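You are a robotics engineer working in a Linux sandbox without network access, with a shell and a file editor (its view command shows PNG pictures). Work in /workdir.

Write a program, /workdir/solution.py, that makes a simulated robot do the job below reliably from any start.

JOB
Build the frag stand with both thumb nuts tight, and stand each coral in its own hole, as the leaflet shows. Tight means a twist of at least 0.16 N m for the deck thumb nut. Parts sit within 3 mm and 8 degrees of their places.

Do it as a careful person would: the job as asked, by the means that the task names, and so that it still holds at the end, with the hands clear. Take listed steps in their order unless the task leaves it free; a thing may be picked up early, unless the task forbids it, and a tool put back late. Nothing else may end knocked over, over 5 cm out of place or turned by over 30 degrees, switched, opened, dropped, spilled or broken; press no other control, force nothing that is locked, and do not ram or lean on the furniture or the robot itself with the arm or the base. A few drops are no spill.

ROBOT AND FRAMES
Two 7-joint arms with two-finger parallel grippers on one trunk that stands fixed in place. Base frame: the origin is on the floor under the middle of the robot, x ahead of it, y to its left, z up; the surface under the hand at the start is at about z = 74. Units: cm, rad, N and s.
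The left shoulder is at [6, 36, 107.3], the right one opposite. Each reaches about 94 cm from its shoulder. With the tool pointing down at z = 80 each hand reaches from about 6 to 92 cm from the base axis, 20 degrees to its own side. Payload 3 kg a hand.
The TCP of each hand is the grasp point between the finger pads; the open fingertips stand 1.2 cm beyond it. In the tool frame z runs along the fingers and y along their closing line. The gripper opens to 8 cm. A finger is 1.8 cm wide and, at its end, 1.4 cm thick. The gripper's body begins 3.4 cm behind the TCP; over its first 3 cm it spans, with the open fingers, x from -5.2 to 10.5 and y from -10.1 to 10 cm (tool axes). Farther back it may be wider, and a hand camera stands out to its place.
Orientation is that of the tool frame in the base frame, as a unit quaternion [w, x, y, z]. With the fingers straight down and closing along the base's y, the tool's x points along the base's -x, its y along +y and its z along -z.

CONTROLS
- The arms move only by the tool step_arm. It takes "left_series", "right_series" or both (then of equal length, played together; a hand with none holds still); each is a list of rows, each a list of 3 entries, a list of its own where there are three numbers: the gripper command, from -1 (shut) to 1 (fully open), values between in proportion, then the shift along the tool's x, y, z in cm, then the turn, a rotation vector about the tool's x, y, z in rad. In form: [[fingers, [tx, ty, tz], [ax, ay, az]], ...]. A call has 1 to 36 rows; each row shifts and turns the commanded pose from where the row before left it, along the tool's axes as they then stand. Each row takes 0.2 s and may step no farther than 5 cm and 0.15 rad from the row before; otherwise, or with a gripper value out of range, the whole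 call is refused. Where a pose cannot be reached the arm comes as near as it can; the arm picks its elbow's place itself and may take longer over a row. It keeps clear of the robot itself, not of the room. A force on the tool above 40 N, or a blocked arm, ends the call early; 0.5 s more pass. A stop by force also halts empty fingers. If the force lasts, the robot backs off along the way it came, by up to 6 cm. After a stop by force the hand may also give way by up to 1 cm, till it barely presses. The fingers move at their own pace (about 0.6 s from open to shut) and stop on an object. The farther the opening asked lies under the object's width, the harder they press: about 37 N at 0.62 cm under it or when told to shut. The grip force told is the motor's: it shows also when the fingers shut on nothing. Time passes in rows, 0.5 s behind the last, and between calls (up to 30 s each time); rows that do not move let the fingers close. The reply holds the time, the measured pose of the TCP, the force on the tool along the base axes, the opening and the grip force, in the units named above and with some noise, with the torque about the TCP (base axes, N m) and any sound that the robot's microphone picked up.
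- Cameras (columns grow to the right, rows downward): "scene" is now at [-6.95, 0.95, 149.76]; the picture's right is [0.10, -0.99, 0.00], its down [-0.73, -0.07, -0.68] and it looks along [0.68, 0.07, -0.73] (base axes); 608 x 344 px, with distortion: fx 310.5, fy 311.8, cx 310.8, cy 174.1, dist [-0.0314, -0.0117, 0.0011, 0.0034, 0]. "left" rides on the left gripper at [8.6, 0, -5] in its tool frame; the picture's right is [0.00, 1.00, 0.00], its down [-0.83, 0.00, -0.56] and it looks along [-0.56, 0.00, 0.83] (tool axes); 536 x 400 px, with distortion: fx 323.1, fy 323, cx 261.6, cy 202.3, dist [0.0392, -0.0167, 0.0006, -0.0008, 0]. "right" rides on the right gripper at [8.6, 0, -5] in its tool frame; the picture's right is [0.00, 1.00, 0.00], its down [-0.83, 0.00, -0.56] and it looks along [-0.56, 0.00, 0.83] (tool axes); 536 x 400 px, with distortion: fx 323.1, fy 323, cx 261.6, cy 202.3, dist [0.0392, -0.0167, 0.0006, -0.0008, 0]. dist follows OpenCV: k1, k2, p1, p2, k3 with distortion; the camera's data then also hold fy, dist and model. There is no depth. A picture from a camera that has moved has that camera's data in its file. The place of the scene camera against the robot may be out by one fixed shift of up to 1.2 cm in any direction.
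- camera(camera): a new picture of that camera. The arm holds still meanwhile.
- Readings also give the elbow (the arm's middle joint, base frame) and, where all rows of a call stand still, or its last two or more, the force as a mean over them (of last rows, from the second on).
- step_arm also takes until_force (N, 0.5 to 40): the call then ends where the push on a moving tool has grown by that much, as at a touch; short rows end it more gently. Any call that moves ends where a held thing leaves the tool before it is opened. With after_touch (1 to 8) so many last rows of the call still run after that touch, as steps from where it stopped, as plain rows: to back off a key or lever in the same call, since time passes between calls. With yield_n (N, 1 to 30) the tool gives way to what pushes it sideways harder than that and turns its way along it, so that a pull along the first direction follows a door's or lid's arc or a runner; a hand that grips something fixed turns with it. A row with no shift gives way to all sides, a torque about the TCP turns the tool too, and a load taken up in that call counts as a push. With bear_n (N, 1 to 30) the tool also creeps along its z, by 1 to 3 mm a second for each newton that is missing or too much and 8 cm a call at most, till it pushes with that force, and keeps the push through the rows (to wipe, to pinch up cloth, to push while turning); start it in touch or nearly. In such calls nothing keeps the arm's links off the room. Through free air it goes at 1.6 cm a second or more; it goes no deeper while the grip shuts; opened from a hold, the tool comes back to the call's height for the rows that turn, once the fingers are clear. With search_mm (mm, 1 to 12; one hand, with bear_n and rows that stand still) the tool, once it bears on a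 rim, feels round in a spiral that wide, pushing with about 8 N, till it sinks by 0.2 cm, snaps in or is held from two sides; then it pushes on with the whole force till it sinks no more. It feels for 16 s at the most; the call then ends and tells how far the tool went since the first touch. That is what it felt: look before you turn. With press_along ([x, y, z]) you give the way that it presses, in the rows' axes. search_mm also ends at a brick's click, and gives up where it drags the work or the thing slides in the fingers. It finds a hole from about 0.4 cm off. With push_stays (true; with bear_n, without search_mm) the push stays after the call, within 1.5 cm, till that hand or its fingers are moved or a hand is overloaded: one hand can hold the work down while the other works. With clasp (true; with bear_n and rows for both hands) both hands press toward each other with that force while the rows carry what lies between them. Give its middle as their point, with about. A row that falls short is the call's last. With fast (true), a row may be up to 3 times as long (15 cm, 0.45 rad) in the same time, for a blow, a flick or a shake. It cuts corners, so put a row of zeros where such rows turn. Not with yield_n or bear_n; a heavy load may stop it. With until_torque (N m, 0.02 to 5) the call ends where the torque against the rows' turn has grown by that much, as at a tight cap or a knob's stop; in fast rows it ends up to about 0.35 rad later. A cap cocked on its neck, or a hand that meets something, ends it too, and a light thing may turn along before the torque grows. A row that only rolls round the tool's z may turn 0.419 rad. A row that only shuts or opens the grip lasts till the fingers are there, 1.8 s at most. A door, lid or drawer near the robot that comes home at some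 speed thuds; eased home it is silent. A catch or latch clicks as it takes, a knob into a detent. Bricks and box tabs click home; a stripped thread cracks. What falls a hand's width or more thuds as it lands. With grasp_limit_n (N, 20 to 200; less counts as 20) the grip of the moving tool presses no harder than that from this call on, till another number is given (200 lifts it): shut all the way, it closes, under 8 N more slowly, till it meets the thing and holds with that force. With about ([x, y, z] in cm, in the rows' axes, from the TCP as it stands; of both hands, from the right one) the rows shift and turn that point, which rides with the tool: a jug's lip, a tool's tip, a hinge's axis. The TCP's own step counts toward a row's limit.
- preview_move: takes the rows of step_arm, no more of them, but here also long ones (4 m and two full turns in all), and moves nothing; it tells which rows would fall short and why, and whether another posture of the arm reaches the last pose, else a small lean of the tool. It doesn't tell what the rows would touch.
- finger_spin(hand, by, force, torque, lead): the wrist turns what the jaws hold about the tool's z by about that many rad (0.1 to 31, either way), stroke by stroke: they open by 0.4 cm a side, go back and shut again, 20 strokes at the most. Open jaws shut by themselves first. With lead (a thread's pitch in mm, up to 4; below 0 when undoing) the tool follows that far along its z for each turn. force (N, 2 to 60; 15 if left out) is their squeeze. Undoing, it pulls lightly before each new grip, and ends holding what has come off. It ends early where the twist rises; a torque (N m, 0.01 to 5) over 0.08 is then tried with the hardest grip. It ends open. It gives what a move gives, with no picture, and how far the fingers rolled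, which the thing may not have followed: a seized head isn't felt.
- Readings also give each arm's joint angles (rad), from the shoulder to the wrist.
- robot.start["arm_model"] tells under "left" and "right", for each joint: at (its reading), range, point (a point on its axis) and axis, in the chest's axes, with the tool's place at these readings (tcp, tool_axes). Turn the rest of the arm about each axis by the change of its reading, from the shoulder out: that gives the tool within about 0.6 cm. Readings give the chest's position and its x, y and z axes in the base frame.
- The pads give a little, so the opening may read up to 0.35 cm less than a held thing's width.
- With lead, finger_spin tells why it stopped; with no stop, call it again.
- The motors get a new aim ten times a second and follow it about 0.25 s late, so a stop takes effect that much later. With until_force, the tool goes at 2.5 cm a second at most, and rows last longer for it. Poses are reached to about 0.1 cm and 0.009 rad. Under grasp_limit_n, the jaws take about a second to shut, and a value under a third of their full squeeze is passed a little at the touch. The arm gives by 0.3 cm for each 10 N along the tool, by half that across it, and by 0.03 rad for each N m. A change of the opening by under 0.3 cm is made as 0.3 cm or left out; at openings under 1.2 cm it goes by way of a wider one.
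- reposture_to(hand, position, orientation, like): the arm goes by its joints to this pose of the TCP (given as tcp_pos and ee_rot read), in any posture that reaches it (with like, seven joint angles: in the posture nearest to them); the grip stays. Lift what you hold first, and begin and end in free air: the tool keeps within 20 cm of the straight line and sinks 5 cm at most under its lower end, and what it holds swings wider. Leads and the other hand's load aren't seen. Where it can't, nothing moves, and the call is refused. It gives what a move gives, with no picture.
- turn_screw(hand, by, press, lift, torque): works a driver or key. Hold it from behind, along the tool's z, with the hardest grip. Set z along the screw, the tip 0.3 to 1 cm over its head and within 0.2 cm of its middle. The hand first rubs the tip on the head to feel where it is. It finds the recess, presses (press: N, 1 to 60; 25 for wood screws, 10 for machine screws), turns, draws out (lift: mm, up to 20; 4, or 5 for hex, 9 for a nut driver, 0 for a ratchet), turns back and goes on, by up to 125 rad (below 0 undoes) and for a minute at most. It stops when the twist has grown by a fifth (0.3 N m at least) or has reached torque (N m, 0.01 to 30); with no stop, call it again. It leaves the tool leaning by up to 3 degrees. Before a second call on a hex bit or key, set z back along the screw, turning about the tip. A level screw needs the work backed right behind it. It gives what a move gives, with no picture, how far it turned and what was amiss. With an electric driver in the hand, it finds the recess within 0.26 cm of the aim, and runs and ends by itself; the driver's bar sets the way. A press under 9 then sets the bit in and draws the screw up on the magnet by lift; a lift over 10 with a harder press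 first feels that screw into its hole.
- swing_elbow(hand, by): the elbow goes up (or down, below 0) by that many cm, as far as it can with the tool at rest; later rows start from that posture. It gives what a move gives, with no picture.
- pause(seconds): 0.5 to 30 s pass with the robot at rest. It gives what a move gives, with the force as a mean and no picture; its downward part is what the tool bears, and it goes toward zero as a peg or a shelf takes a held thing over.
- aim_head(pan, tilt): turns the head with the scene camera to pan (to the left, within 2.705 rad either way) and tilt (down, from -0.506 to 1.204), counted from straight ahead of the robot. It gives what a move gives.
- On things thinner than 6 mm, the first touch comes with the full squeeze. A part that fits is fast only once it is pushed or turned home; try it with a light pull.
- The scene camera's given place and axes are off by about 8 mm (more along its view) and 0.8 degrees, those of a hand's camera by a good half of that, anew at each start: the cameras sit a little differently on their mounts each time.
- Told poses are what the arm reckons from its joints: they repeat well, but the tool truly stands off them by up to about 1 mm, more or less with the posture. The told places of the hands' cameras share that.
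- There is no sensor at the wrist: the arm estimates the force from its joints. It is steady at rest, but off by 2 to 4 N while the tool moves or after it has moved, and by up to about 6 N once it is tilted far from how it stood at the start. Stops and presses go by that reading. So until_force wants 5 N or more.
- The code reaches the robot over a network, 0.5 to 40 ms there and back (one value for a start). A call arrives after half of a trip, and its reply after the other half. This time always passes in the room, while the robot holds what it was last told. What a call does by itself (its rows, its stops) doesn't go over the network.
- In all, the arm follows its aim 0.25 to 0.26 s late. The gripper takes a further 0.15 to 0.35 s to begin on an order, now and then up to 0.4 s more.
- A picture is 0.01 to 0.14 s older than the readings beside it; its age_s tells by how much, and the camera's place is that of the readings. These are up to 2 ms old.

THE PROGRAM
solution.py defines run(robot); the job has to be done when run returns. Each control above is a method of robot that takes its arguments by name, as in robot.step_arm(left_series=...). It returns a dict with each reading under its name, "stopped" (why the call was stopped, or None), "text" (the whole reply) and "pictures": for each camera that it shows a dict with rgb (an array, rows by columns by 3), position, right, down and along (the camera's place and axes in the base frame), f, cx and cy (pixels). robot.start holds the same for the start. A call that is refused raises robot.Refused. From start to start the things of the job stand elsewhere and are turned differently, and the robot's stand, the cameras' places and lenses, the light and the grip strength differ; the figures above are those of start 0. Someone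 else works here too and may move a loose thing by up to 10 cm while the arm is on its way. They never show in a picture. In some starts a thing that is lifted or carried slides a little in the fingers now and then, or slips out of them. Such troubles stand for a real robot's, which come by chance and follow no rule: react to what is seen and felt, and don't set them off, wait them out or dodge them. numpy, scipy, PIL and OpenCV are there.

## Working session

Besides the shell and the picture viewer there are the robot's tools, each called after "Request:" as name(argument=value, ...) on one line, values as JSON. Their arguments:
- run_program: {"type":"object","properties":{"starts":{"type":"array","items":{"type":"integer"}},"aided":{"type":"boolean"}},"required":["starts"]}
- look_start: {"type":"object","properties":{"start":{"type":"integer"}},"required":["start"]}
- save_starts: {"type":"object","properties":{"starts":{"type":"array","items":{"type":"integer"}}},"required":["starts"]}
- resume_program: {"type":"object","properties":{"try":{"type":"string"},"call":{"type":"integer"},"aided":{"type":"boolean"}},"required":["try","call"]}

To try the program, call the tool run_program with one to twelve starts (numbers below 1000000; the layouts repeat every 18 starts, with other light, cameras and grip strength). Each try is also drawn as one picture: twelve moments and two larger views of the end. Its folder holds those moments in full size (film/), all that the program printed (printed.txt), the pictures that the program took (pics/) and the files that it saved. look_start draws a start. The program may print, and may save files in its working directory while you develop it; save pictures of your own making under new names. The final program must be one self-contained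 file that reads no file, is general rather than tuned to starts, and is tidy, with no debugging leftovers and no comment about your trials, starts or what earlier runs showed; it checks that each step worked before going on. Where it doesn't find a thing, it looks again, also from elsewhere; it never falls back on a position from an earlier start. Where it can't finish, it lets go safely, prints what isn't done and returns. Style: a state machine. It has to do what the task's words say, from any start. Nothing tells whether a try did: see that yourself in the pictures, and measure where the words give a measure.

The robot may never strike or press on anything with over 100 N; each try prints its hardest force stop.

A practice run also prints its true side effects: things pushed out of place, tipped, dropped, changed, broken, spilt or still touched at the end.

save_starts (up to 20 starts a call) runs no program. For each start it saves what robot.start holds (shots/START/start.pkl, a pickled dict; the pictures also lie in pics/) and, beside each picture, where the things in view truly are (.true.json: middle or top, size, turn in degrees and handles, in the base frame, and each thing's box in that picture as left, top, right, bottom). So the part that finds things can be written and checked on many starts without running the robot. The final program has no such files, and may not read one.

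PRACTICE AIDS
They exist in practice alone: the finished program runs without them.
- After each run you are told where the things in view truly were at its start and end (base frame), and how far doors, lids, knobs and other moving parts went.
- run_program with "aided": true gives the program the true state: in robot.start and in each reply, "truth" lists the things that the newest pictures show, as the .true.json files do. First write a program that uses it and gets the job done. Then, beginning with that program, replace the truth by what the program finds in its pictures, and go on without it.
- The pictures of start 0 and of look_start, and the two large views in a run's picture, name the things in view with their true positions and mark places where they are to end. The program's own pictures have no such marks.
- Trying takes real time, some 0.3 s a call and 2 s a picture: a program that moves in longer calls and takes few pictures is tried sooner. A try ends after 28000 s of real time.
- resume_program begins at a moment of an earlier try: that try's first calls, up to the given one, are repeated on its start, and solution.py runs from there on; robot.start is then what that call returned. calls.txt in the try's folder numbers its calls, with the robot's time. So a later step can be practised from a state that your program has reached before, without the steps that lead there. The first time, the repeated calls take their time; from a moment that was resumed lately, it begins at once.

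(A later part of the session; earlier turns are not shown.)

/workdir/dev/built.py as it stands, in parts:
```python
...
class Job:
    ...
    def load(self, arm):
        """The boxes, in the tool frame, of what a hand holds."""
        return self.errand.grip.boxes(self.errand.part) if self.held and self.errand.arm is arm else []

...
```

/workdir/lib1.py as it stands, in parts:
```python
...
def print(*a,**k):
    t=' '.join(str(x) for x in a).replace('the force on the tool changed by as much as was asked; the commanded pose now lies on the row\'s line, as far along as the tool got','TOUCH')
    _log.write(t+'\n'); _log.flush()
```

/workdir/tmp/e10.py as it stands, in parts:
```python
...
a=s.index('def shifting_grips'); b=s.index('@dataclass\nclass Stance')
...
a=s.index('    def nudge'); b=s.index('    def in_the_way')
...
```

Request:
run_program(starts=[200,201,202,203,204,205,206,207,208,209,210,211])

```text
start 200: the program ran to its end; ended at 941 s after 651 calls; force stops 0; side effects: none; picture: runs/038_start200/film.png
truly, at the start (base frame, cm): frag stand base middle [69.0, -5.6, 78.3], turned -96.0 degrees; upper deck middle [53.9, -5.9, 76.2], turned -97.0 degrees; deck spacer middle [60.3, -1.8, 76.0], turned -13.0 degrees; deck spacer middle [57.7, -23.2, 76.0], turned -38.0 degrees; purple branch coral middle [80.6, -7.6, 77.3], turned 36.0 degrees; green branch coral middle [81.9, -37.4, 77.3], turned 36.0 degrees; pink branch coral middle [83.3, -0.1, 77.3], turned -109.0 degrees; blue branch coral middle [51.5, -47.4, 77.3], turned 46.0 degrees; yellow branch coral middle [65.4, -26.4, 77.3], turned -80.0 degrees; red dome coral middle [57.9, 16.6, 76.2], turned 157.0 degrees; green polyp coral middle [46.1,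 -33.3, 76.1], turned 10.0 degrees; teal dome coral middle [83.9, 13.1, 76.2], turned -117.0 degrees; orange polyp coral middle [65.9, 32.1, 76.1], turned 90.0 degrees; yellow dome coral middle [78.3, -23.5, 76.2], turned -87.0 degrees; purple polyp coral middle [48.7, -1.5, 76.1], turned 89.0 degrees; deck thumb nut middle [59.7, 27.1, 74.8], turned 136.0 degrees
truly, at the end (base frame, cm): frag stand base middle [68.8, -5.7, 78.3], turned -97.0 degrees; upper deck middle [72.1, -6.0, 81.4], turned -97.0 degrees; deck spacer middle [70.4, -19.4, 79.0], turned -34.0 degrees; purple branch coral middle [73.2, 3.1, 83.5], turned 46.0 degrees; green branch coral middle [72.5, -1.4, 83.5], turned 106.0 degrees; pink branch coral middle [72.1, -6.0, 83.5], turned -127.0 degrees; blue branch coral middle [71.4, -10.6, 83.5], turned 105.0 degrees; yellow branch coral middle [71.0, -15.3, 83.5], turned -71.0 degrees; red dome coral middle [66.6, 6.7, 77.6], turned 165.0 degrees; green polyp coral middle [66.0, 2.0, 77.5], turned 27.0 degrees; teal dome coral middle [65.4, -2.8, 77.6], turned -101.0 degrees; orange polyp coral middle [64.8, -7.5, 77.5], turned 42.0 degrees; yellow dome coral middle [64.2, -12.4, 77.6], turned -156.0 degrees; purple polyp coral middle [63.7, -17.2, 77.5], turned 110.0 degrees; deck thumb nut middle [73.7, 7.4, 82.6], turned 86.0 degrees; deck thumb nut middle [70.5, -19.5, 82.6], turned -149.0 degrees
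The stand is built and every coral stands in its hole.

start 201: the program ran to its end; ended at 1070 s after 773 calls; force stops 0; side effects: none; picture: runs/038_start201/film.png
truly, at the start (base frame, cm): frag stand base middle [60.3, 2.9, 78.3], turned -88.0 degrees; upper deck middle [49.9, 4.5, 76.2], turned -88.0 degrees; deck spacer middle [79.4, 21.2, 76.0], turned 97.0 degrees; deck spacer middle [44.0, 1.9, 76.0], turned 140.0 degrees; purple branch coral middle [48.9, -21.5, 77.3], turned 136.0 degrees; green branch coral middle [71.3, -6.9, 77.3], turned 33.0 degrees; pink branch coral middle [66.0, 42.0, 77.3], turned -143.0 degrees; blue branch coral middle [78.3, -1.3, 77.3], turned -112.0 degrees; yellow branch coral middle [79.2, -25.7, 77.3], turned 42.0 degrees; red dome coral middle [50.8, 27.3, 76.2], turned 179.0 degrees; green polyp coral middle [79.6, -7.7, 76.1], turned -48.0 degrees; teal dome coral middle [70.8, 5.9, 76.2], turned -67.0 degrees; orange polyp coral middle [43.6, 18.0, 76.1], turned -7.0 degrees; yellow dome coral middle [58.4, -32.9, 76.2], turned -81.0 degrees; purple polyp coral middle [86.7, 36.2, 76.1], turned 21.0 degrees; deck thumb nut middle [51.4, 33.8, 74.8], turned 118.0 degrees
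truly, at the end (base frame, cm): frag stand base middle [60.1, 2.9, 78.3], turned -89.0 degrees; upper deck middle [63.5, 3.0, 81.4], turned -89.0 degrees; deck spacer middle [63.2, 16.4, 79.0], turned 76.0 degrees; deck spacer middle [63.8, -10.5, 79.0], turned 140.0 degrees; purple branch coral middle [63.3, 12.2, 83.5], turned 156.0 degrees; green branch coral middle [63.4, 7.6, 83.5], turned -16.0 degrees; pink branch coral middle [63.5, 3.0, 83.5], turned 177.0 degrees; blue branch coral middle [63.7, -1.7, 83.5], turned -1.0 degrees; yellow branch coral middle [63.7, -6.2, 83.5], turned 102.0 degrees; red dome coral middle [56.1, 14.8, 77.6], turned 169.0 degrees; green polyp coral middle [56.2, 10.1, 77.5], turned -28.0 degrees; teal dome coral middle [56.3, 5.3, 77.6], turned 154.0 degrees; orange polyp coral middle [56.4, 0.5, 77.5], turned 33.0 degrees; yellow dome coral middle [56.6, -4.5, 77.6], turned -65.0 degrees; purple polyp coral middle [56.7, -9.3, 77.5], turned 72.0 degrees; deck thumb nut middle [63.1, 16.5, 82.6], turned 66.0 degrees
approach: the teal dome coral is not where it was
lift: the right hand did not come up freely: stopped in row 5 (right hand): the held thing left the tool; the commanded pose is now the measured one
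The stand is built and every coral stands in its hole.

start 202: the program ran to its end; ended at 794 s after 593 calls; force stops 0; side effects: none; picture: runs/038_start202/film.png
truly, at the start (base frame, cm): frag stand base middle [68.7, -2.8, 78.3], turned -86.0 degrees; upper deck middle [51.1, -5.4, 76.2], turned -88.0 degrees; deck spacer middle [48.3, 33.3, 76.0], turned -106.0 degrees; deck spacer middle [56.8, -33.4, 76.0], turned 77.0 degrees; purple branch coral middle [57.2, -38.2, 77.3], turned 76.0 degrees; green branch coral middle [86.0, -39.2, 77.3], turned 135.0 degrees; pink branch coral middle [54.8, 27.2, 77.3], turned -95.0 degrees; blue branch coral middle [74.4, -21.0, 77.3], turned -63.0 degrees; yellow branch coral middle [80.7, -10.6, 77.3], turned 41.0 degrees; red dome coral middle [79.8, 26.3, 76.2], turned -135.0 degrees; green polyp coral middle [86.8, -26.5, 76.1], turned 120.0 degrees; teal dome coral middle [75.7, 34.0, 76.2], turned -47.0 degrees; orange polyp coral middle [57.6, 12.1, 76.1], turned 51.0 degrees; yellow dome coral middle [55.2, -24.4, 76.2], turned 75.0 degrees; purple polyp coral middle [81.4, 12.2, 76.1], turned 141.0 degrees; deck thumb nut middle [62.4, 38.9, 74.8], turned -60.0 degrees
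truly, at the end (base frame, cm): frag stand base middle [68.6, -2.7, 78.3], turned -86.0 degrees; upper deck middle [71.9, -2.5, 81.4], turned -86.0 degrees; deck spacer middle [72.9, -15.9, 79.0], turned 79.0 degrees; purple branch coral middle [71.2, 6.6, 83.5], turned 137.0 degrees; green branch coral middle [71.5, 2.0, 83.5], turned -166.0 degrees; pink branch coral middle [71.9, -2.5, 83.5], turned -156.0 degrees; blue branch coral middle [72.3, -7.2, 83.5], turned -42.0 degrees; yellow branch coral middle [72.7, -11.8, 83.5], turned -40.0 degrees; red dome coral middle [63.9, 9.1, 77.6], turned -135.0 degrees; green polyp coral middle [64.3, 4.3, 77.5], turned 169.0 degrees; teal dome coral middle [64.6, -0.7, 77.6], turned -57.0 degrees; orange polyp coral middle [65.1, -5.3, 77.5], turned 39.0 degrees; yellow dome coral middle [65.4, -10.2, 77.6], turned 84.0 degrees; purple polyp coral middle [65.7, -15.0, 77.5], turned -169.0 degrees; deck thumb nut middle [70.9, 11.0, 82.6], turned -123.0 degrees; deck thumb nut middle [72.9, -15.9, 82.6], turned -138.0 degrees
The stand is built and every coral stands in its hole.

start 203: the program ran to its end; ended at 821 s after 593 calls; force stops 0; side effects: none; picture: runs/038_start203/film.png
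truly, at the start (base frame, cm): frag stand base middle [53.6, 3.0, 78.3], turned -88.0 degrees; upper deck middle [41.1, -5.1, 76.2], turned -86.0 degrees; deck spacer middle [43.2, 28.6, 76.0], turned 126.0 degrees; deck spacer middle [69.0, -3.8, 76.0], turned -179.0 degrees; purple branch coral middle [59.2, -36.2, 77.3], turned 127.0 degrees; green branch coral middle [69.0, -23.7, 77.3], turned 101.0 degrees; pink branch coral middle [68.2, 37.3, 77.3], turned -150.0 degrees; blue branch coral middle [66.1, -16.4, 77.3], turned 131.0 degrees; yellow branch coral middle [42.1, -29.7, 77.3], turned -133.0 degrees; red dome coral middle [65.8, 1.5, 76.2], turned 175.0 degrees; green polyp coral middle [71.1, -40.4, 76.1], turned -15.0 degrees; teal dome coral middle [70.0, 10.5, 76.2], turned -55.0 degrees; orange polyp coral middle [40.6, 23.0, 76.1], turned 99.0 degrees; yellow dome coral middle [71.5, -10.9, 76.2], turned -173.0 degrees; purple polyp coral middle [45.4, 38.3, 76.1], turned -80.0 degrees; deck thumb nut middle [74.3, 29.2, 74.8], turned -58.0 degrees
truly, at the end (base frame, cm): frag stand base middle [53.2, 3.1, 78.3], turned -88.0 degrees; upper deck middle [56.4, 3.2, 81.4], turned -88.0 degrees; deck spacer middle [56.1, 16.7, 79.0], turned 115.0 degrees; deck spacer middle [56.8, -10.3, 79.0], turned 170.0 degrees; purple branch coral middle [56.1, 12.3, 83.5], turned 177.0 degrees; green branch coral middle [56.3, 7.6, 83.5], turned -159.0 degrees; pink branch coral middle [56.4, 3.2, 83.5], turned 171.0 degrees; blue branch coral middle [56.5, -1.5, 83.5], turned -169.0 degrees; yellow branch coral middle [56.7, -6.2, 83.5], turned -103.0 degrees; red dome coral middle [49.0, 15.1, 77.6], turned -6.0 degrees; green polyp coral middle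 [49.2, 10.3, 77.5], turned 53.0 degrees; teal dome coral middle [49.4, 5.5, 77.6], turned -5.0 degrees; orange polyp coral middle [49.5, 0.6, 77.5], turned 79.0 degrees; yellow dome coral middle [49.7, -4.2, 77.6], turned -164.0 degrees; purple polyp coral middle [49.9, -9.0, 77.5], turned -40.0 degrees; deck thumb nut middle [56.0, 16.7, 82.6], turned -101.0 degrees
The stand is built and every coral stands in its hole.

start 204: the program ran to its end; ended at 807 s after 584 calls; force stops 0; side effects: none; picture: runs/038_start204/film.png
truly, at the start (base frame, cm): frag stand base middle [67.4, -4.1, 78.3], turned -94.0 degrees; upper deck middle [50.4, 2.0, 76.2], turned -90.0 degrees; deck spacer middle [58.1, 3.6, 76.0], turned 56.0 degrees; deck spacer middle [58.2, -42.5, 76.0], turned 75.0 degrees; purple branch coral middle [53.4, -32.4, 77.3], turned 91.0 degrees; green branch coral middle [79.0, -12.1, 77.3], turned -127.0 degrees; pink branch coral middle [81.0, 8.8, 77.3], turned -107.0 degrees; blue branch coral middle [53.4, -22.7, 77.3], turned 99.0 degrees; yellow branch coral middle [65.1, -22.2, 77.3], turned 89.0 degrees; red dome coral middle [80.4, 17.4, 76.2], turned -115.0 degrees; green polyp coral middle [78.4, -22.2, 76.1], turned -75.0 degrees; teal dome coral middle [84.2, 23.1, 76.2], turned -83.0 degrees; orange polyp coral middle [63.7, 34.6, 76.1], turned -125.0 degrees; yellow dome coral middle [80.1, -32.4, 76.2], turned 125.0 degrees; purple polyp coral middle [73.4, 13.9, 76.1], turned -81.0 degrees; deck thumb nut middle [54.3, 30.5, 74.8], turned -118.0 degrees
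truly, at the end (base frame, cm): frag stand base middle [67.2, -4.8, 78.3], turned -95.0 degrees; upper deck middle [70.4, -4.9, 81.4], turned -95.0 degrees; deck spacer middle [71.6, 8.4, 79.0], turned 47.0 degrees; deck spacer middle [69.4, -18.4, 79.0], turned 96.0 degrees; purple branch coral middle [71.1, 4.2, 83.5], turned 161.0 degrees; green branch coral middle [70.7, -0.4, 83.5], turned 163.0 degrees; pink branch coral middle [70.5, -4.9, 83.5], turned -87.0 degrees; blue branch coral middle [70.1, -9.6, 83.5], turned 128.0 degrees; yellow branch coral middle [69.7, -14.1, 83.5], turned 118.0 degrees; red dome coral middle [64.3, 7.6, 77.6], turned -135.0 degrees; green polyp coral middle [64.0, 2.8, 77.5], turned -85.0 degrees; teal dome coral middle [63.6, -2.1, 77.6], turned -52.0 degrees; orange polyp coral middle [63.2, -6.8, 77.5], turned -165.0 degrees; yellow dome coral middle [62.8, -11.7, 77.6], turned 145.0 degrees; purple polyp coral middle [62.5, -16.5, 77.5], turned 49.0 degrees; deck thumb nut middle [71.5, 8.4, 82.6], turned -163.0 degrees
The stand is built and every coral stands in its hole.

start 205: the program ran to its end; ended at 746 s after 522 calls; force stops 0; side effects: fg teal dome on the floor; picture: runs/038_start205/film.png
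truly, at the start (base frame, cm): frag stand base middle [66.4, -15.5, 78.3], turned -94.0 degrees; upper deck middle [50.6, -18.8, 76.2], turned -96.0 degrees; deck spacer middle [47.2, 15.6, 76.0], turned -48.0 degrees; deck spacer middle [58.4, -59.0, 76.0], turned -5.0 degrees; purple branch coral middle [49.5, -41.3, 77.3], turned 81.0 degrees; green branch coral middle [50.3, -55.4, 77.3], turned 50.0 degrees; pink branch coral middle [53.7, 2.0, 77.3], turned 112.0 degrees; blue branch coral middle [74.6, -31.0, 77.3], turned 79.0 degrees; yellow branch coral middle [54.3, -49.2, 77.3], turned -7.0 degrees; red dome coral middle [65.3, 3.3, 76.2], turned 2.0 degrees; green polyp coral middle [67.9, -51.6, 76.1], turned 74.0 degrees; teal dome coral middle [54.2, 14.2, 76.2], turned -130.0 degrees; orange polyp coral middle [51.5, 23.9, 76.1], turned -72.0 degrees; yellow dome coral middle [76.5, -47.5, 76.2], turned -54.0 degrees; purple polyp coral middle [81.6, -2.5, 76.1], turned 67.0 degrees; deck thumb nut middle [65.9, 25.0, 74.8], turned -37.0 degrees
truly, at the end (base frame, cm): frag stand base middle [66.0, -16.2, 78.3], turned -95.0 degrees; upper deck middle [69.3, -16.5, 81.4], turned -95.0 degrees; deck spacer middle [70.4, -3.0, 79.0], turned -59.0 degrees; deck spacer middle [68.3, -29.9, 79.0], turned 22.0 degrees; purple branch coral middle [70.1, -7.3, 83.5], turned 140.0 degrees; green branch coral middle [69.7, -11.8, 83.5], turned 119.0 degrees; pink branch coral middle [69.4, -16.5, 83.5], turned 101.0 degrees; blue branch coral middle [69.0, -21.0, 83.5], turned 59.0 degrees; yellow branch coral middle [68.5, -25.7, 83.5], turned 13.0 degrees; red dome coral middle [63.3, -3.8, 77.6], turned 72.0 degrees; green polyp coral middle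 [62.9, -8.7, 77.5], turned 144.0 degrees; teal dome coral middle [28.4, -3.8, 1.5], turned -37.0 degrees; orange polyp coral middle [51.5, 23.9, 76.1], turned -72.0 degrees; yellow dome coral middle [76.5, -47.5, 76.2], turned -54.0 degrees; purple polyp coral middle [81.6, -2.5, 76.1], turned 67.0 degrees; deck thumb nut middle [70.5, -3.0, 82.6], turned -88.0 degrees
approach: the teal dome coral is not where it was
choose: the teal dome coral cannot be found or got at
Not done: teal dome coral, orange polyp coral, yellow dome coral, purple polyp coral.

start 206: the program ran to its end; ended at 1128 s after 757 calls; force stops 0; side effects: none; picture: runs/038_start206/film.png
truly, at the start (base frame, cm): frag stand base middle [66.1, -1.8, 78.3], turned -89.0 degrees; upper deck middle [54.3, -5.1, 76.2], turned -86.0 degrees; deck spacer middle [46.7, 15.8, 76.0], turned -143.0 degrees; deck spacer middle [55.8, -41.9, 76.0], turned -100.0 degrees; purple branch coral middle [46.3, -22.0, 77.3], turned 120.0 degrees; green branch coral middle [53.1, -31.0, 77.3], turned 167.0 degrees; pink branch coral middle [53.3, 29.5, 77.3], turned 47.0 degrees; blue branch coral middle [77.5, -14.5, 77.3], turned -173.0 degrees; yellow branch coral middle [52.3, -25.1, 77.3], turned 56.0 degrees; red dome coral middle [67.2, 15.0, 75.5], turned -132.0 degrees; green polyp coral middle [64.0, -38.9, 76.1], turned -39.0 degrees; teal dome coral middle [76.5, 33.6, 76.2], turned 31.0 degrees; orange polyp coral middle [76.4, -0.4, 76.1], turned 93.0 degrees; yellow dome coral middle [46.9, -15.7, 76.2], turned -1.0 degrees; purple polyp coral middle [68.5, 40.0, 76.1], turned -64.0 degrees; deck thumb nut middle [47.5, 33.7, 74.8], turned 116.0 degrees
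truly, at the end (base frame, cm): frag stand base middle [66.4, -2.6, 78.3], turned -89.0 degrees; upper deck middle [69.8, -2.6, 81.4], turned -89.0 degrees; deck spacer middle [69.9, -16.1, 79.0], turned -68.0 degrees; purple branch coral middle [69.6, 6.6, 83.5], turned 130.0 degrees; green branch coral middle [69.6, 2.0, 83.5], turned -174.0 degrees; pink branch coral middle [69.7, -2.5, 83.5], turned 16.0 degrees; blue branch coral middle [69.7, -7.1, 83.5], turned 156.0 degrees; yellow branch coral middle [69.8, -11.7, 83.5], turned 59.0 degrees; red dome coral middle [62.5, 9.4, 77.6], turned -162.0 degrees; green polyp coral middle [62.6, 4.7, 77.5], turned -11.0 degrees; teal dome coral middle [62.6, -0.1, 77.6], turned 51.0 degrees; orange polyp coral middle [62.6, -5.0, 77.5], turned -62.0 degrees; yellow dome coral middle [62.8, -9.9, 77.6], turned 10.0 degrees; purple polyp coral middle [62.7, -14.6, 77.5], turned -45.0 degrees; deck thumb nut middle [69.6, 11.0, 82.6], turned 91.0 degrees; deck thumb nut middle [69.8, -16.0, 82.6], turned -59.0 degrees
approach: the black spacer looks different each time
The stand is built and every coral stands in its hole.

start 207: the program ran to its end; ended at 769 s after 557 calls; force stops 0; side effects: none; picture: runs/038_start207/film.png
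truly, at the start (base frame, cm): frag stand base middle [61.5, 11.7, 78.3], turned -85.0 degrees; upper deck middle [49.6, 10.6, 76.2], turned -84.0 degrees; deck spacer middle [78.4, 6.2, 76.0], turned -155.0 degrees; deck spacer middle [44.5, 7.2, 76.0], turned -5.0 degrees; purple branch coral middle [47.3, -19.1, 77.3], turned 20.0 degrees; green branch coral middle [73.1, 7.6, 77.3], turned -69.0 degrees; pink branch coral middle [76.3, 27.5, 77.3], turned 46.0 degrees; blue branch coral middle [74.6, -4.5, 77.3], turned -15.0 degrees; yellow branch coral middle [70.6, -25.0, 77.3], turned 72.0 degrees; red dome coral middle [48.7, 38.7, 76.2], turned -105.0 degrees; green polyp coral middle [54.5, -14.4, 76.1], turned -121.0 degrees; teal dome coral middle [79.6, 16.3, 76.2], turned 77.0 degrees; orange polyp coral middle [49.3, 47.0, 76.1], turned 25.0 degrees; yellow dome coral middle [92.0, -15.3, 76.2], turned -57.0 degrees; purple polyp coral middle [57.4, 52.5, 76.1], turned 83.0 degrees; deck thumb nut middle [42.4, 29.2, 74.8], turned 110.0 degrees
truly, at the end (base frame, cm): frag stand base middle [61.4, 11.8, 78.3], turned -85.0 degrees; upper deck middle [64.8, 12.0, 81.4], turned -85.0 degrees; deck spacer middle [65.9, -1.3, 79.0], turned -175.0 degrees; deck spacer middle [63.7, 25.6, 79.0], turned 14.0 degrees; purple branch coral middle [64.0, 21.1, 83.5], turned 75.0 degrees; green branch coral middle [64.3, 16.6, 83.5], turned -149.0 degrees; pink branch coral middle [64.7, 12.1, 83.5], turned 5.0 degrees; blue branch coral middle [65.2, 7.4, 83.5], turned -25.0 degrees; yellow branch coral middle [65.5, 2.9, 83.5], turned 132.0 degrees; red dome coral middle [56.7, 23.4, 77.6], turned -103.0 degrees; green polyp coral middle [57.1, 18.8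, 77.5], turned -103.0 degrees; teal dome coral middle [57.6, 14.0, 77.6], turned 65.0 degrees; orange polyp coral middle [57.9, 9.1, 77.5], turned -35.0 degrees; yellow dome coral middle [94.2, -14.3, 75.5], turned -81.0 degrees; purple polyp coral middle [57.4, 52.5, 76.1], turned 83.0 degrees; deck thumb nut middle [63.6, 25.6, 82.6], turned 119.0 degrees
lift: the right hand did not come up freely: stopped in row 5 (right hand): the held thing left the tool; the commanded pose is now the measured one
choose: the yellow dome coral cannot be found or got at
Not done: yellow dome coral, purple polyp coral.

start 208: the program ran to its end; ended at 1094 s after 817 calls; force stops 0; side effects: none; picture: runs/038_start208/film.png
truly, at the start (base frame, cm): frag stand base middle [56.4, -3.0, 78.3], turned -93.0 degrees; upper deck middle [44.2, -3.8, 76.2], turned -92.0 degrees; deck spacer middle [37.4, 1.5, 76.0], turned 159.0 degrees; deck spacer middle [69.9, -17.9, 76.0], turned -138.0 degrees; purple branch coral middle [67.9, -39.5, 77.3], turned -91.0 degrees; green branch coral middle [66.7, -0.2, 77.3], turned -53.0 degrees; pink branch coral middle [74.4, 0.4, 77.3], turned -156.0 degrees; blue branch coral middle [62.7, -21.3, 77.3], turned -2.0 degrees; yellow branch coral middle [47.6, -40.4, 77.3], turned 57.0 degrees; red dome coral middle [65.9, 35.0, 76.2], turned 113.0 degrees; green polyp coral middle [69.9, -12.0, 76.1], turned 35.0 degrees; teal dome coral middle [44.8, 17.4, 76.2], turned -170.0 degrees; orange polyp coral middle [47.1, 34.5, 76.1], turned -141.0 degrees; yellow dome coral middle [40.5, -30.0, 76.2], turned -30.0 degrees; purple polyp coral middle [59.7, 13.9, 75.5], turned 28.0 degrees; deck thumb nut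 middle [44.4, 24.3, 74.8], turned 5.0 degrees
truly, at the end (base frame, cm): frag stand base middle [56.3, -3.1, 78.3], turned -93.0 degrees; upper deck middle [59.6, -3.2, 81.4], turned -93.0 degrees; deck spacer middle [58.9, -16.8, 79.0], turned -150.0 degrees; purple branch coral middle [60.1, 5.9, 83.5], turned -61.0 degrees; green branch coral middle [59.8, 1.3, 83.5], turned -123.0 degrees; pink branch coral middle [59.6, -3.3, 83.5], turned -76.0 degrees; blue branch coral middle [59.4, -7.8, 83.5], turned 17.0 degrees; yellow branch coral middle [58.9, -12.5, 83.5], turned -153.0 degrees; red dome coral middle [53.1, 9.1, 77.6], turned 36.0 degrees; green polyp coral middle [52.9, 4.3, 77.5], turned -118.0 degrees; teal dome coral middle [52.6, -0.4, 77.6], turned -110.0 degrees; orange polyp coral middle [52.4, -5.3, 77.5], turned 179.0 degrees; yellow dome coral middle [52.1, -10.1, 77.6], turned -41.0 degrees; purple polyp coral middle [51.9, -15.0, 77.5], turned -177.0 degrees; deck thumb nut middle [60.3, 10.2, 82.6], turned -12.0 degrees; deck thumb nut middle [58.8, -16.8, 82.6], turned -102.0 degrees
take: the left hand does not hold the red dome coral as it should
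The stand is built and every coral stands in its hole.

start 209: the program ran to its end; ended at 968 s after 691 calls; force stops 0; side effects: none; picture: runs/038_start209/film.png
truly, at the start (base frame, cm): frag stand base middle [56.8, -11.8, 78.3], turned -94.0 degrees; upper deck middle [42.7, -18.5, 76.2], turned -91.0 degrees; deck spacer middle [43.9, 14.5, 76.0], turned -41.0 degrees; deck spacer middle [64.5, -53.2, 76.0], turned -178.0 degrees; purple branch coral middle [40.8, -37.4, 77.3], turned -100.0 degrees; green branch coral middle [74.8, -19.4, 77.3], turned 78.0 degrees; pink branch coral middle [74.9, -9.9, 77.3], turned 6.0 degrees; blue branch coral middle [73.5, -40.3, 77.3], turned -85.0 degrees; yellow branch coral middle [44.6, -50.1, 77.3], turned -83.0 degrees; red dome coral middle [73.3, 5.9, 76.2], turned 121.0 degrees; green polyp coral middle [67.2, -25.6, 76.1], turned 75.0 degrees; teal dome coral middle [69.8, -14.6, 76.2], turned -87.0 degrees; orange polyp coral middle [47.4, 25.6, 76.1], turned -150.0 degrees; yellow dome coral middle [71.9, -53.7, 76.2], turned 21.0 degrees; purple polyp coral middle [46.9, 3.1, 76.1], turned -94.0 degrees; deck thumb nut middle [76.4, 23.2, 74.8], turned 161.0 degrees
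truly, at the end (base frame, cm): frag stand base middle [56.8, -12.0, 78.3], turned -95.0 degrees; upper deck middle [60.1, -12.4, 81.4], turned -95.0 degrees; deck spacer middle [61.3, 1.0, 79.0], turned -51.0 degrees; deck spacer middle [58.8, -25.8, 79.0], turned -150.0 degrees; purple branch coral middle [60.9, -3.2, 83.5], turned 0.0 degrees; green branch coral middle [60.5, -7.8, 83.5], turned 123.0 degrees; pink branch coral middle [60.1, -12.5, 83.5], turned 15.0 degrees; blue branch coral middle [59.7, -17.0, 83.5], turned -55.0 degrees; yellow branch coral middle [59.3, -21.5, 83.5], turned -56.0 degrees; red dome coral middle [54.1, 0.3, 77.6], turned 132.0 degrees; green polyp coral middle [53.7, -4.4, 77.5], turned -95.0 degrees; teal dome coral middle [53.2, -9.4, 77.6], turned 153.0 degrees; orange polyp coral middle [52.8, -14.1, 77.5], turned -120.0 degrees; yellow dome coral middle [52.4, -18.9, 77.6], turned 53.0 degrees; purple polyp coral middle [51.9, -23.6, 77.5], turned -94.0 degrees; deck thumb nut middle [61.3, 1.1, 82.6], turned 55.0 degrees
carry: the right hand does not hold the purple branch coral as it should
The stand is built and every coral stands in its hole.

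start 210: the program ran to its end; ended at 1257 s after 835 calls; force stops 0; side effects: none; picture: runs/038_start210/film.png
truly, at the start (base frame, cm): frag stand base middle [63.6, 10.5, 78.3], turned -92.0 degrees; upper deck middle [48.7, 8.5, 76.2], turned -82.0 degrees; deck spacer middle [77.8, 15.2, 76.0], turned 97.0 degrees; deck spacer middle [58.8, -32.5, 76.0], turned -142.0 degrees; purple branch coral middle [63.9, -28.1, 75.4], turned -165.0 degrees; green branch coral middle [48.6, -32.5, 77.3], turned 130.0 degrees; pink branch coral middle [76.1, 3.9, 77.3], turned 11.0 degrees; blue branch coral middle [81.2, -16.7, 77.3], turned -94.0 degrees; yellow branch coral middle [69.9, -30.1, 77.3], turned 43.0 degrees; red dome coral middle [71.0, 53.2, 76.2], turned -155.0 degrees; green polyp coral middle [49.3, -12.6, 76.1], turned 10.0 degrees; teal dome coral middle [54.9, 44.7, 76.2], turned -164.0 degrees; orange polyp coral middle [76.0, 24.4, 76.1], turned -161.0 degrees; yellow dome coral middle [76.9, -5.8, 76.2], turned -93.0 degrees; purple polyp coral middle [51.9, 25.1, 76.1], turned 133.0 degrees; deck thumb nut middle [61.9, 46.1, 74.8], turned -17.0 degrees
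truly, at the end (base frame, cm): frag stand base middle [63.4, 10.1, 78.3], turned -92.0 degrees; upper deck middle [66.7, 9.9, 81.4], turned -92.0 degrees; deck spacer middle [67.2, 23.5, 79.0], turned 112.0 degrees; deck spacer middle [66.2, -3.5, 79.0], turned -122.0 degrees; purple branch coral middle [67.1, 19.1, 83.5], turned -63.0 degrees; green branch coral middle [66.7, 14.4, 83.5], turned 160.0 degrees; pink branch coral middle [66.7, 10.0, 83.5], turned 71.0 degrees; blue branch coral middle [66.6, 5.2, 83.5], turned -53.0 degrees; yellow branch coral middle [66.3, 0.8, 83.5], turned 73.0 degrees; red dome coral middle [60.1, 22.3, 77.6], turned -154.0 degrees; green polyp coral middle [59.9, 17.5, 77.5], turned 15.0 degrees; teal dome coral middle [59.8, 12.7, 77.6], turned 146.0 degrees; orange polyp coral middle [59.6, 7.8, 77.5], turned -40.0 degrees; yellow dome coral middle [59.4, 3.0, 77.6], turned -162.0 degrees; purple polyp coral middle [59.3, -1.8, 77.5], turned 140.0 degrees; deck thumb nut middle [67.2, 23.5, 82.6], turned -40.0 degrees
pass_on: the right arm did not get there: stopped in row 5 (right hand): the held thing left the tool; the commanded pose is now the measured one
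The stand is built and every coral stands in its hole.

start 211: the program ran to its end; ended at 814 s after 571 calls; force stops 0; side effects: none; picture: runs/038_start211/film.png
truly, at the start (base frame, cm): frag stand base middle [63.4, -2.4, 78.3], turned 94.0 degrees; upper deck middle [51.2, 0.4, 76.2], turned -83.0 degrees; deck spacer middle [71.2, 18.1, 76.0], turned 26.0 degrees; deck spacer middle [45.0, -0.4, 76.0], turned -102.0 degrees; purple branch coral middle [77.2, -15.6, 77.3], turned -17.0 degrees; green branch coral middle [52.3, -18.3, 77.3], turned -98.0 degrees; pink branch coral middle [51.9, 39.1, 77.3], turned -76.0 degrees; blue branch coral middle [80.3, -8.7, 77.3], turned 60.0 degrees; yellow branch coral middle [80.4, -35.4, 77.3], turned -19.0 degrees; red dome coral middle [64.4, 39.7, 76.2], turned 116.0 degrees; green polyp coral middle [77.0, 0.1, 76.1], turned 124.0 degrees; teal dome coral middle [48.2, 32.8, 76.2], turned -169.0 degrees; orange polyp coral middle [81.2, 39.0, 76.1], turned 104.0 degrees; yellow dome coral middle [51.2, -34.1, 76.2], turned -46.0 degrees; purple polyp coral middle [46.9, 26.0, 76.1], turned -177.0 degrees; deck thumb nut middle [77.6, 19.2, 74.8], turned 91.0 degrees
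truly, at the end (base frame, cm): frag stand base middle [63.1, -2.2, 78.3], turned 93.0 degrees; upper deck middle [59.8, -2.4, 81.4], turned -87.0 degrees; deck spacer middle [60.4, -15.9, 79.0], turned -124.0 degrees; purple branch coral middle [60.3, -11.6, 83.5], turned -7.0 degrees; green branch coral middle [60.1, -7.1, 83.5], turned -68.0 degrees; pink branch coral middle [59.8, -2.3, 83.5], turned -115.0 degrees; blue branch coral middle [59.7, 2.2, 83.5], turned 109.0 degrees; yellow branch coral middle [59.4, 6.7, 83.5], turned 21.0 degrees; red dome coral middle [67.4, -14.1, 77.6], turned 8.0 degrees; green polyp coral middle [67.2, -9.2, 77.5], turned 104.0 degrees; teal dome coral middle [66.9, -4.5, 77.6], turned -178.0 degrees; orange polyp coral middle [66.7, 0.3, 77.5], turned 61.0 degrees; yellow dome coral middle [66.5, 5.1, 77.6], turned 133.0 degrees; purple polyp coral middle [66.2, 10.0, 77.5], turned 143.0 degrees; deck thumb nut middle [59.1, 11.1, 82.6], turned 51.0 degrees; deck thumb nut middle [60.4, -15.8, 82.6], turned -11.0 degrees
The stand is built and every coral stands in its hole.
```

View /workdir/runs/038_start205/film.png

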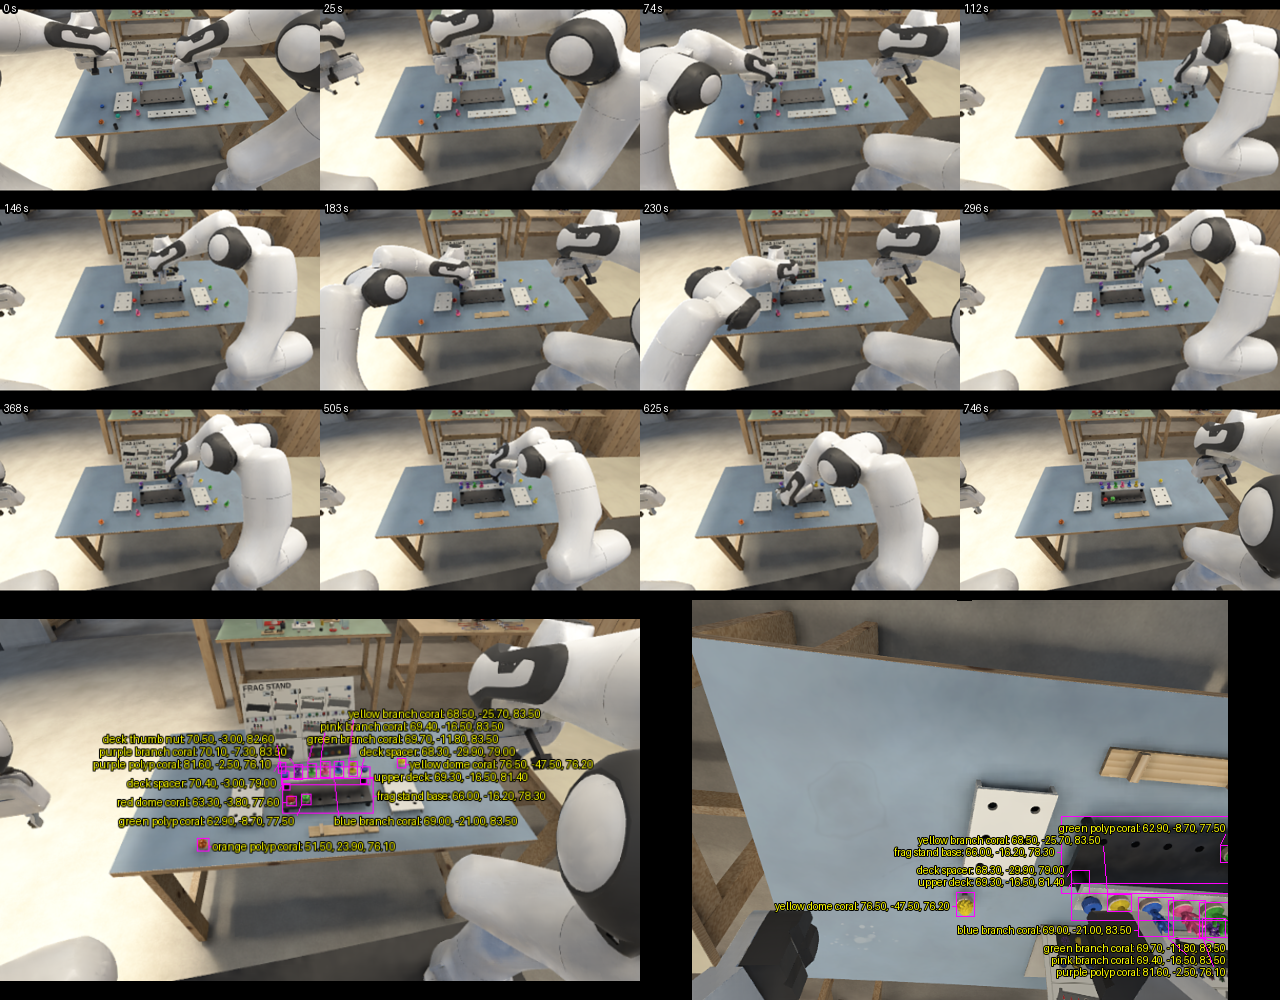

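```bash
cd /workdir; ls runs/038_start205 runs/038_start205/film; ls runs/038_start205/pics | wc -l; ls runs/038_start205/pics | head -8; head -30 runs/038_start205/calls.txt | cut -c1-200
```

```text
runs/038_start205:
calls.txt
film
film.png
pics
printed.txt
solution.py

runs/038_start205/film:
00_0s.png
01_25s.png
02_74s.png
03_112s.png
04_146s.png
05_183s.png
06_230s.png
07_296s.png
08_368s.png
09_505s.png
10_625s.png
11_746s.png
244
000_left.json
000_left.png
000_right.json
000_right.png
000_scene.json
000_scene.png
002_left.json
002_left.png
1 1.9 s step_arm
2 1.9 s camera
3 2.0 s camera
4 3.9 s step_arm
5 3.9 s camera
6 3.9 s camera
7 5.8 s step_arm
8 5.8 s camera
9 5.8 s camera
10 7.9 s step_arm
11 8.0 s camera
12 8.0 s camera
13 11.5 s step_arm
14 11.5 s camera
15 11.5 s camera
16 13.8 s step_arm
17 13.8 s camera
18 13.8 s camera
19 16.3 s step_arm
20 16.4 s camera
21 16.4 s camera
22 19.9 s step_arm
23 19.9 s camera
24 19.9 s camera
25 25.1 s preview_move
26 27.6 s step_arm
27 27.6 s preview_move
28 30.9 s step_arm
29 30.9 s camera
30 30.9 s preview_move
```

```bash
cd /workdir; python3 - <<'E'
import cv2,glob,numpy as np
fs=sorted(glob.glob('runs/038_start205/film/*.png'))[:6]
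ims=[cv2.imread(f) for f in fs]; print(ims[0].shape)
cr=[cv2.resize(i[130:260,120:330],None,fx=2.5,fy=2.5,interpolation=cv2.INTER_CUBIC) for i in ims]
cv2.imwrite('tmp/a.png',np.vstack([np.hstack(cr[:3]),np.hstack(cr[3:])]))
E
sed -n 30,110p runs/038_start205/calls.txt | tr '\n' ';'; ls runs/038_start205/pics | grep png | head -60 | tr '\n' ' '
```

```text
(400, 640, 3)
30 30.9 s preview_move;31 34.8 s step_arm;32 34.8 s camera;33 34.9 s preview_move;34 37.8 s step_arm;35 37.8 s preview_move;36 40.7 s step_arm;37 40.7 s camera;38 40.8 s preview_move;39 43.9 s step_arm;40 43.9 s camera;41 73.9 s preview_move;42 75.4 s step_arm;43 75.4 s camera;44 75.5 s preview_move;45 77.9 s step_arm;46 77.9 s camera;47 78.0 s preview_move;48 78.8 s step_arm;49 80.1 s step_arm;50 81.2 s step_arm;51 82.7 s step_arm;52 83.7 s step_arm;53 83.7 s preview_move;54 85.6 s step_arm;55 85.6 s camera;56 87.5 s step_arm;57 87.5 s camera;58 89.0 s step_arm;59 89.7 s step_arm;60 90.5 s step_arm;61 97.5 s step_arm;62 98.9 s step_arm;63 100.4 s step_arm;64 101.4 s step_arm;65 101.4 s camera;66 101.6 s preview_move;67 105.3 s step_arm;68 105.4 s preview_move;69 107.5 s step_arm;70 107.5 s camera;71 107.6 s preview_move;72 110.8 s step_arm;73 110.8 s camera;74 110.9 s preview_move;75 111.6 s step_arm;76 112.9 s step_arm;77 114.0 s step_arm;78 115.6 s step_arm;79 116.5 s step_arm;80 116.5 s preview_move;81 118.7 s step_arm;82 118.7 s camera;83 120.7 s step_arm;84 120.7 s camera;85 122.1 s step_arm;86 128.9 s step_arm;87 130.0 s step_arm;88 131.6 s step_arm;89 132.5 s step_arm;90 132.5 s camera;91 132.8 s preview_move;92 134.9 s step_arm;93 134.9 s camera;94 135.2 s preview_move;95 137.6 s step_arm;96 137.6 s camera;97 137.8 s preview_move;98 138.5 s step_arm;99 139.8 s step_arm;100 141.4 s step_arm;101 143.0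 s step_arm;102 143.9 s step_arm;103 143.9 s preview_move;104 145.5 s step_arm;105 145.6 s camera;106 147.3 s step_arm;107 147.3 s camera;108 148.6 s step_arm;109 151.8 s step_arm;110 152.9 s step_arm;000_left.png 000_right.png 000_scene.png 002_left.png 003_right.png 005_left.png 006_right.png 009_left.png 010_right.png 012_left.png 013_right.png 016_left.png 017_right.png 019_left.png 020_right.png 022_left.png 023_right.png 026_left.png 027_right.png 034_right.png 037_right.png 043_left.png 047_left.png 051_left.png 054_left.png 065_left.png 067_left.png 076_left.png 082_right.png 085_right.png 096_right.png 098_right.png 105_right.png 108_right.png 112_right.png 122_right.png 124_right.png 131_right.png 137_left.png 140_left.png 150_left.png 152_left.png 210_left.png 216_right.png 219_right.png 230_right.png 232_right.png 295_right.png 298_right.png 301_right.png 311_right.png 313_right.png 319_right.png 322_right.png 325_right.png 336_right.png 338_right.png 344_right.png 347_right.png 351_right.png 
```

View /workdir/tmp/a.png

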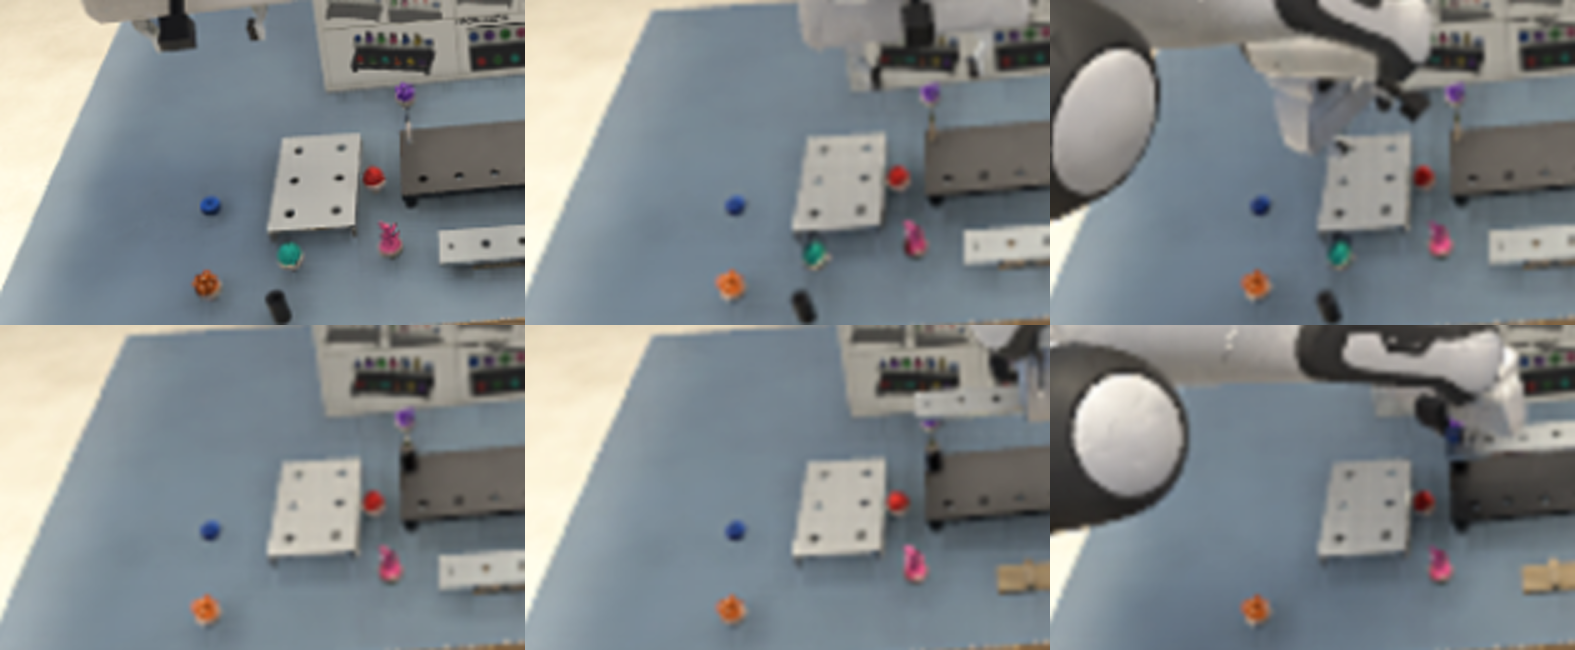

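```bash
cd /workdir; python3 - <<'E'
import cv2,glob,numpy as np,json
fs=['047_left','051_left','054_left','065_left','067_left','076_left']
cr=[cv2.imread(f'runs/038_start205/pics/{f}.png') for f in fs]
for f in fs:
    j=json.load(open(f'runs/038_start205/pics/{f}.json')); print(f,j.get('position'),j.get('along'))
cv2.imwrite('tmp/a.png',np.vstack([np.hstack(cr[:3]),np.hstack(cr[3:])]))
E
```

```text
047_left [60.57, 2.79, 92.07] [0.3507, 0.4396, -0.8269]
051_left [40.59, 10.08, 89.23] [0.4317, 0.3564, -0.8286]
054_left [40.58, 10.04, 84.38] [0.4279, 0.3586, -0.8297]
065_left [63.01, -6.71, 95.93] [0.4887, 0.2794, -0.8265]
067_left [63.05, -6.69, 93.16] [0.4886, 0.2796, -0.8264]
076_left [62.98, -6.49, 92.08] [0.4908, 0.2793, -0.8253]
```

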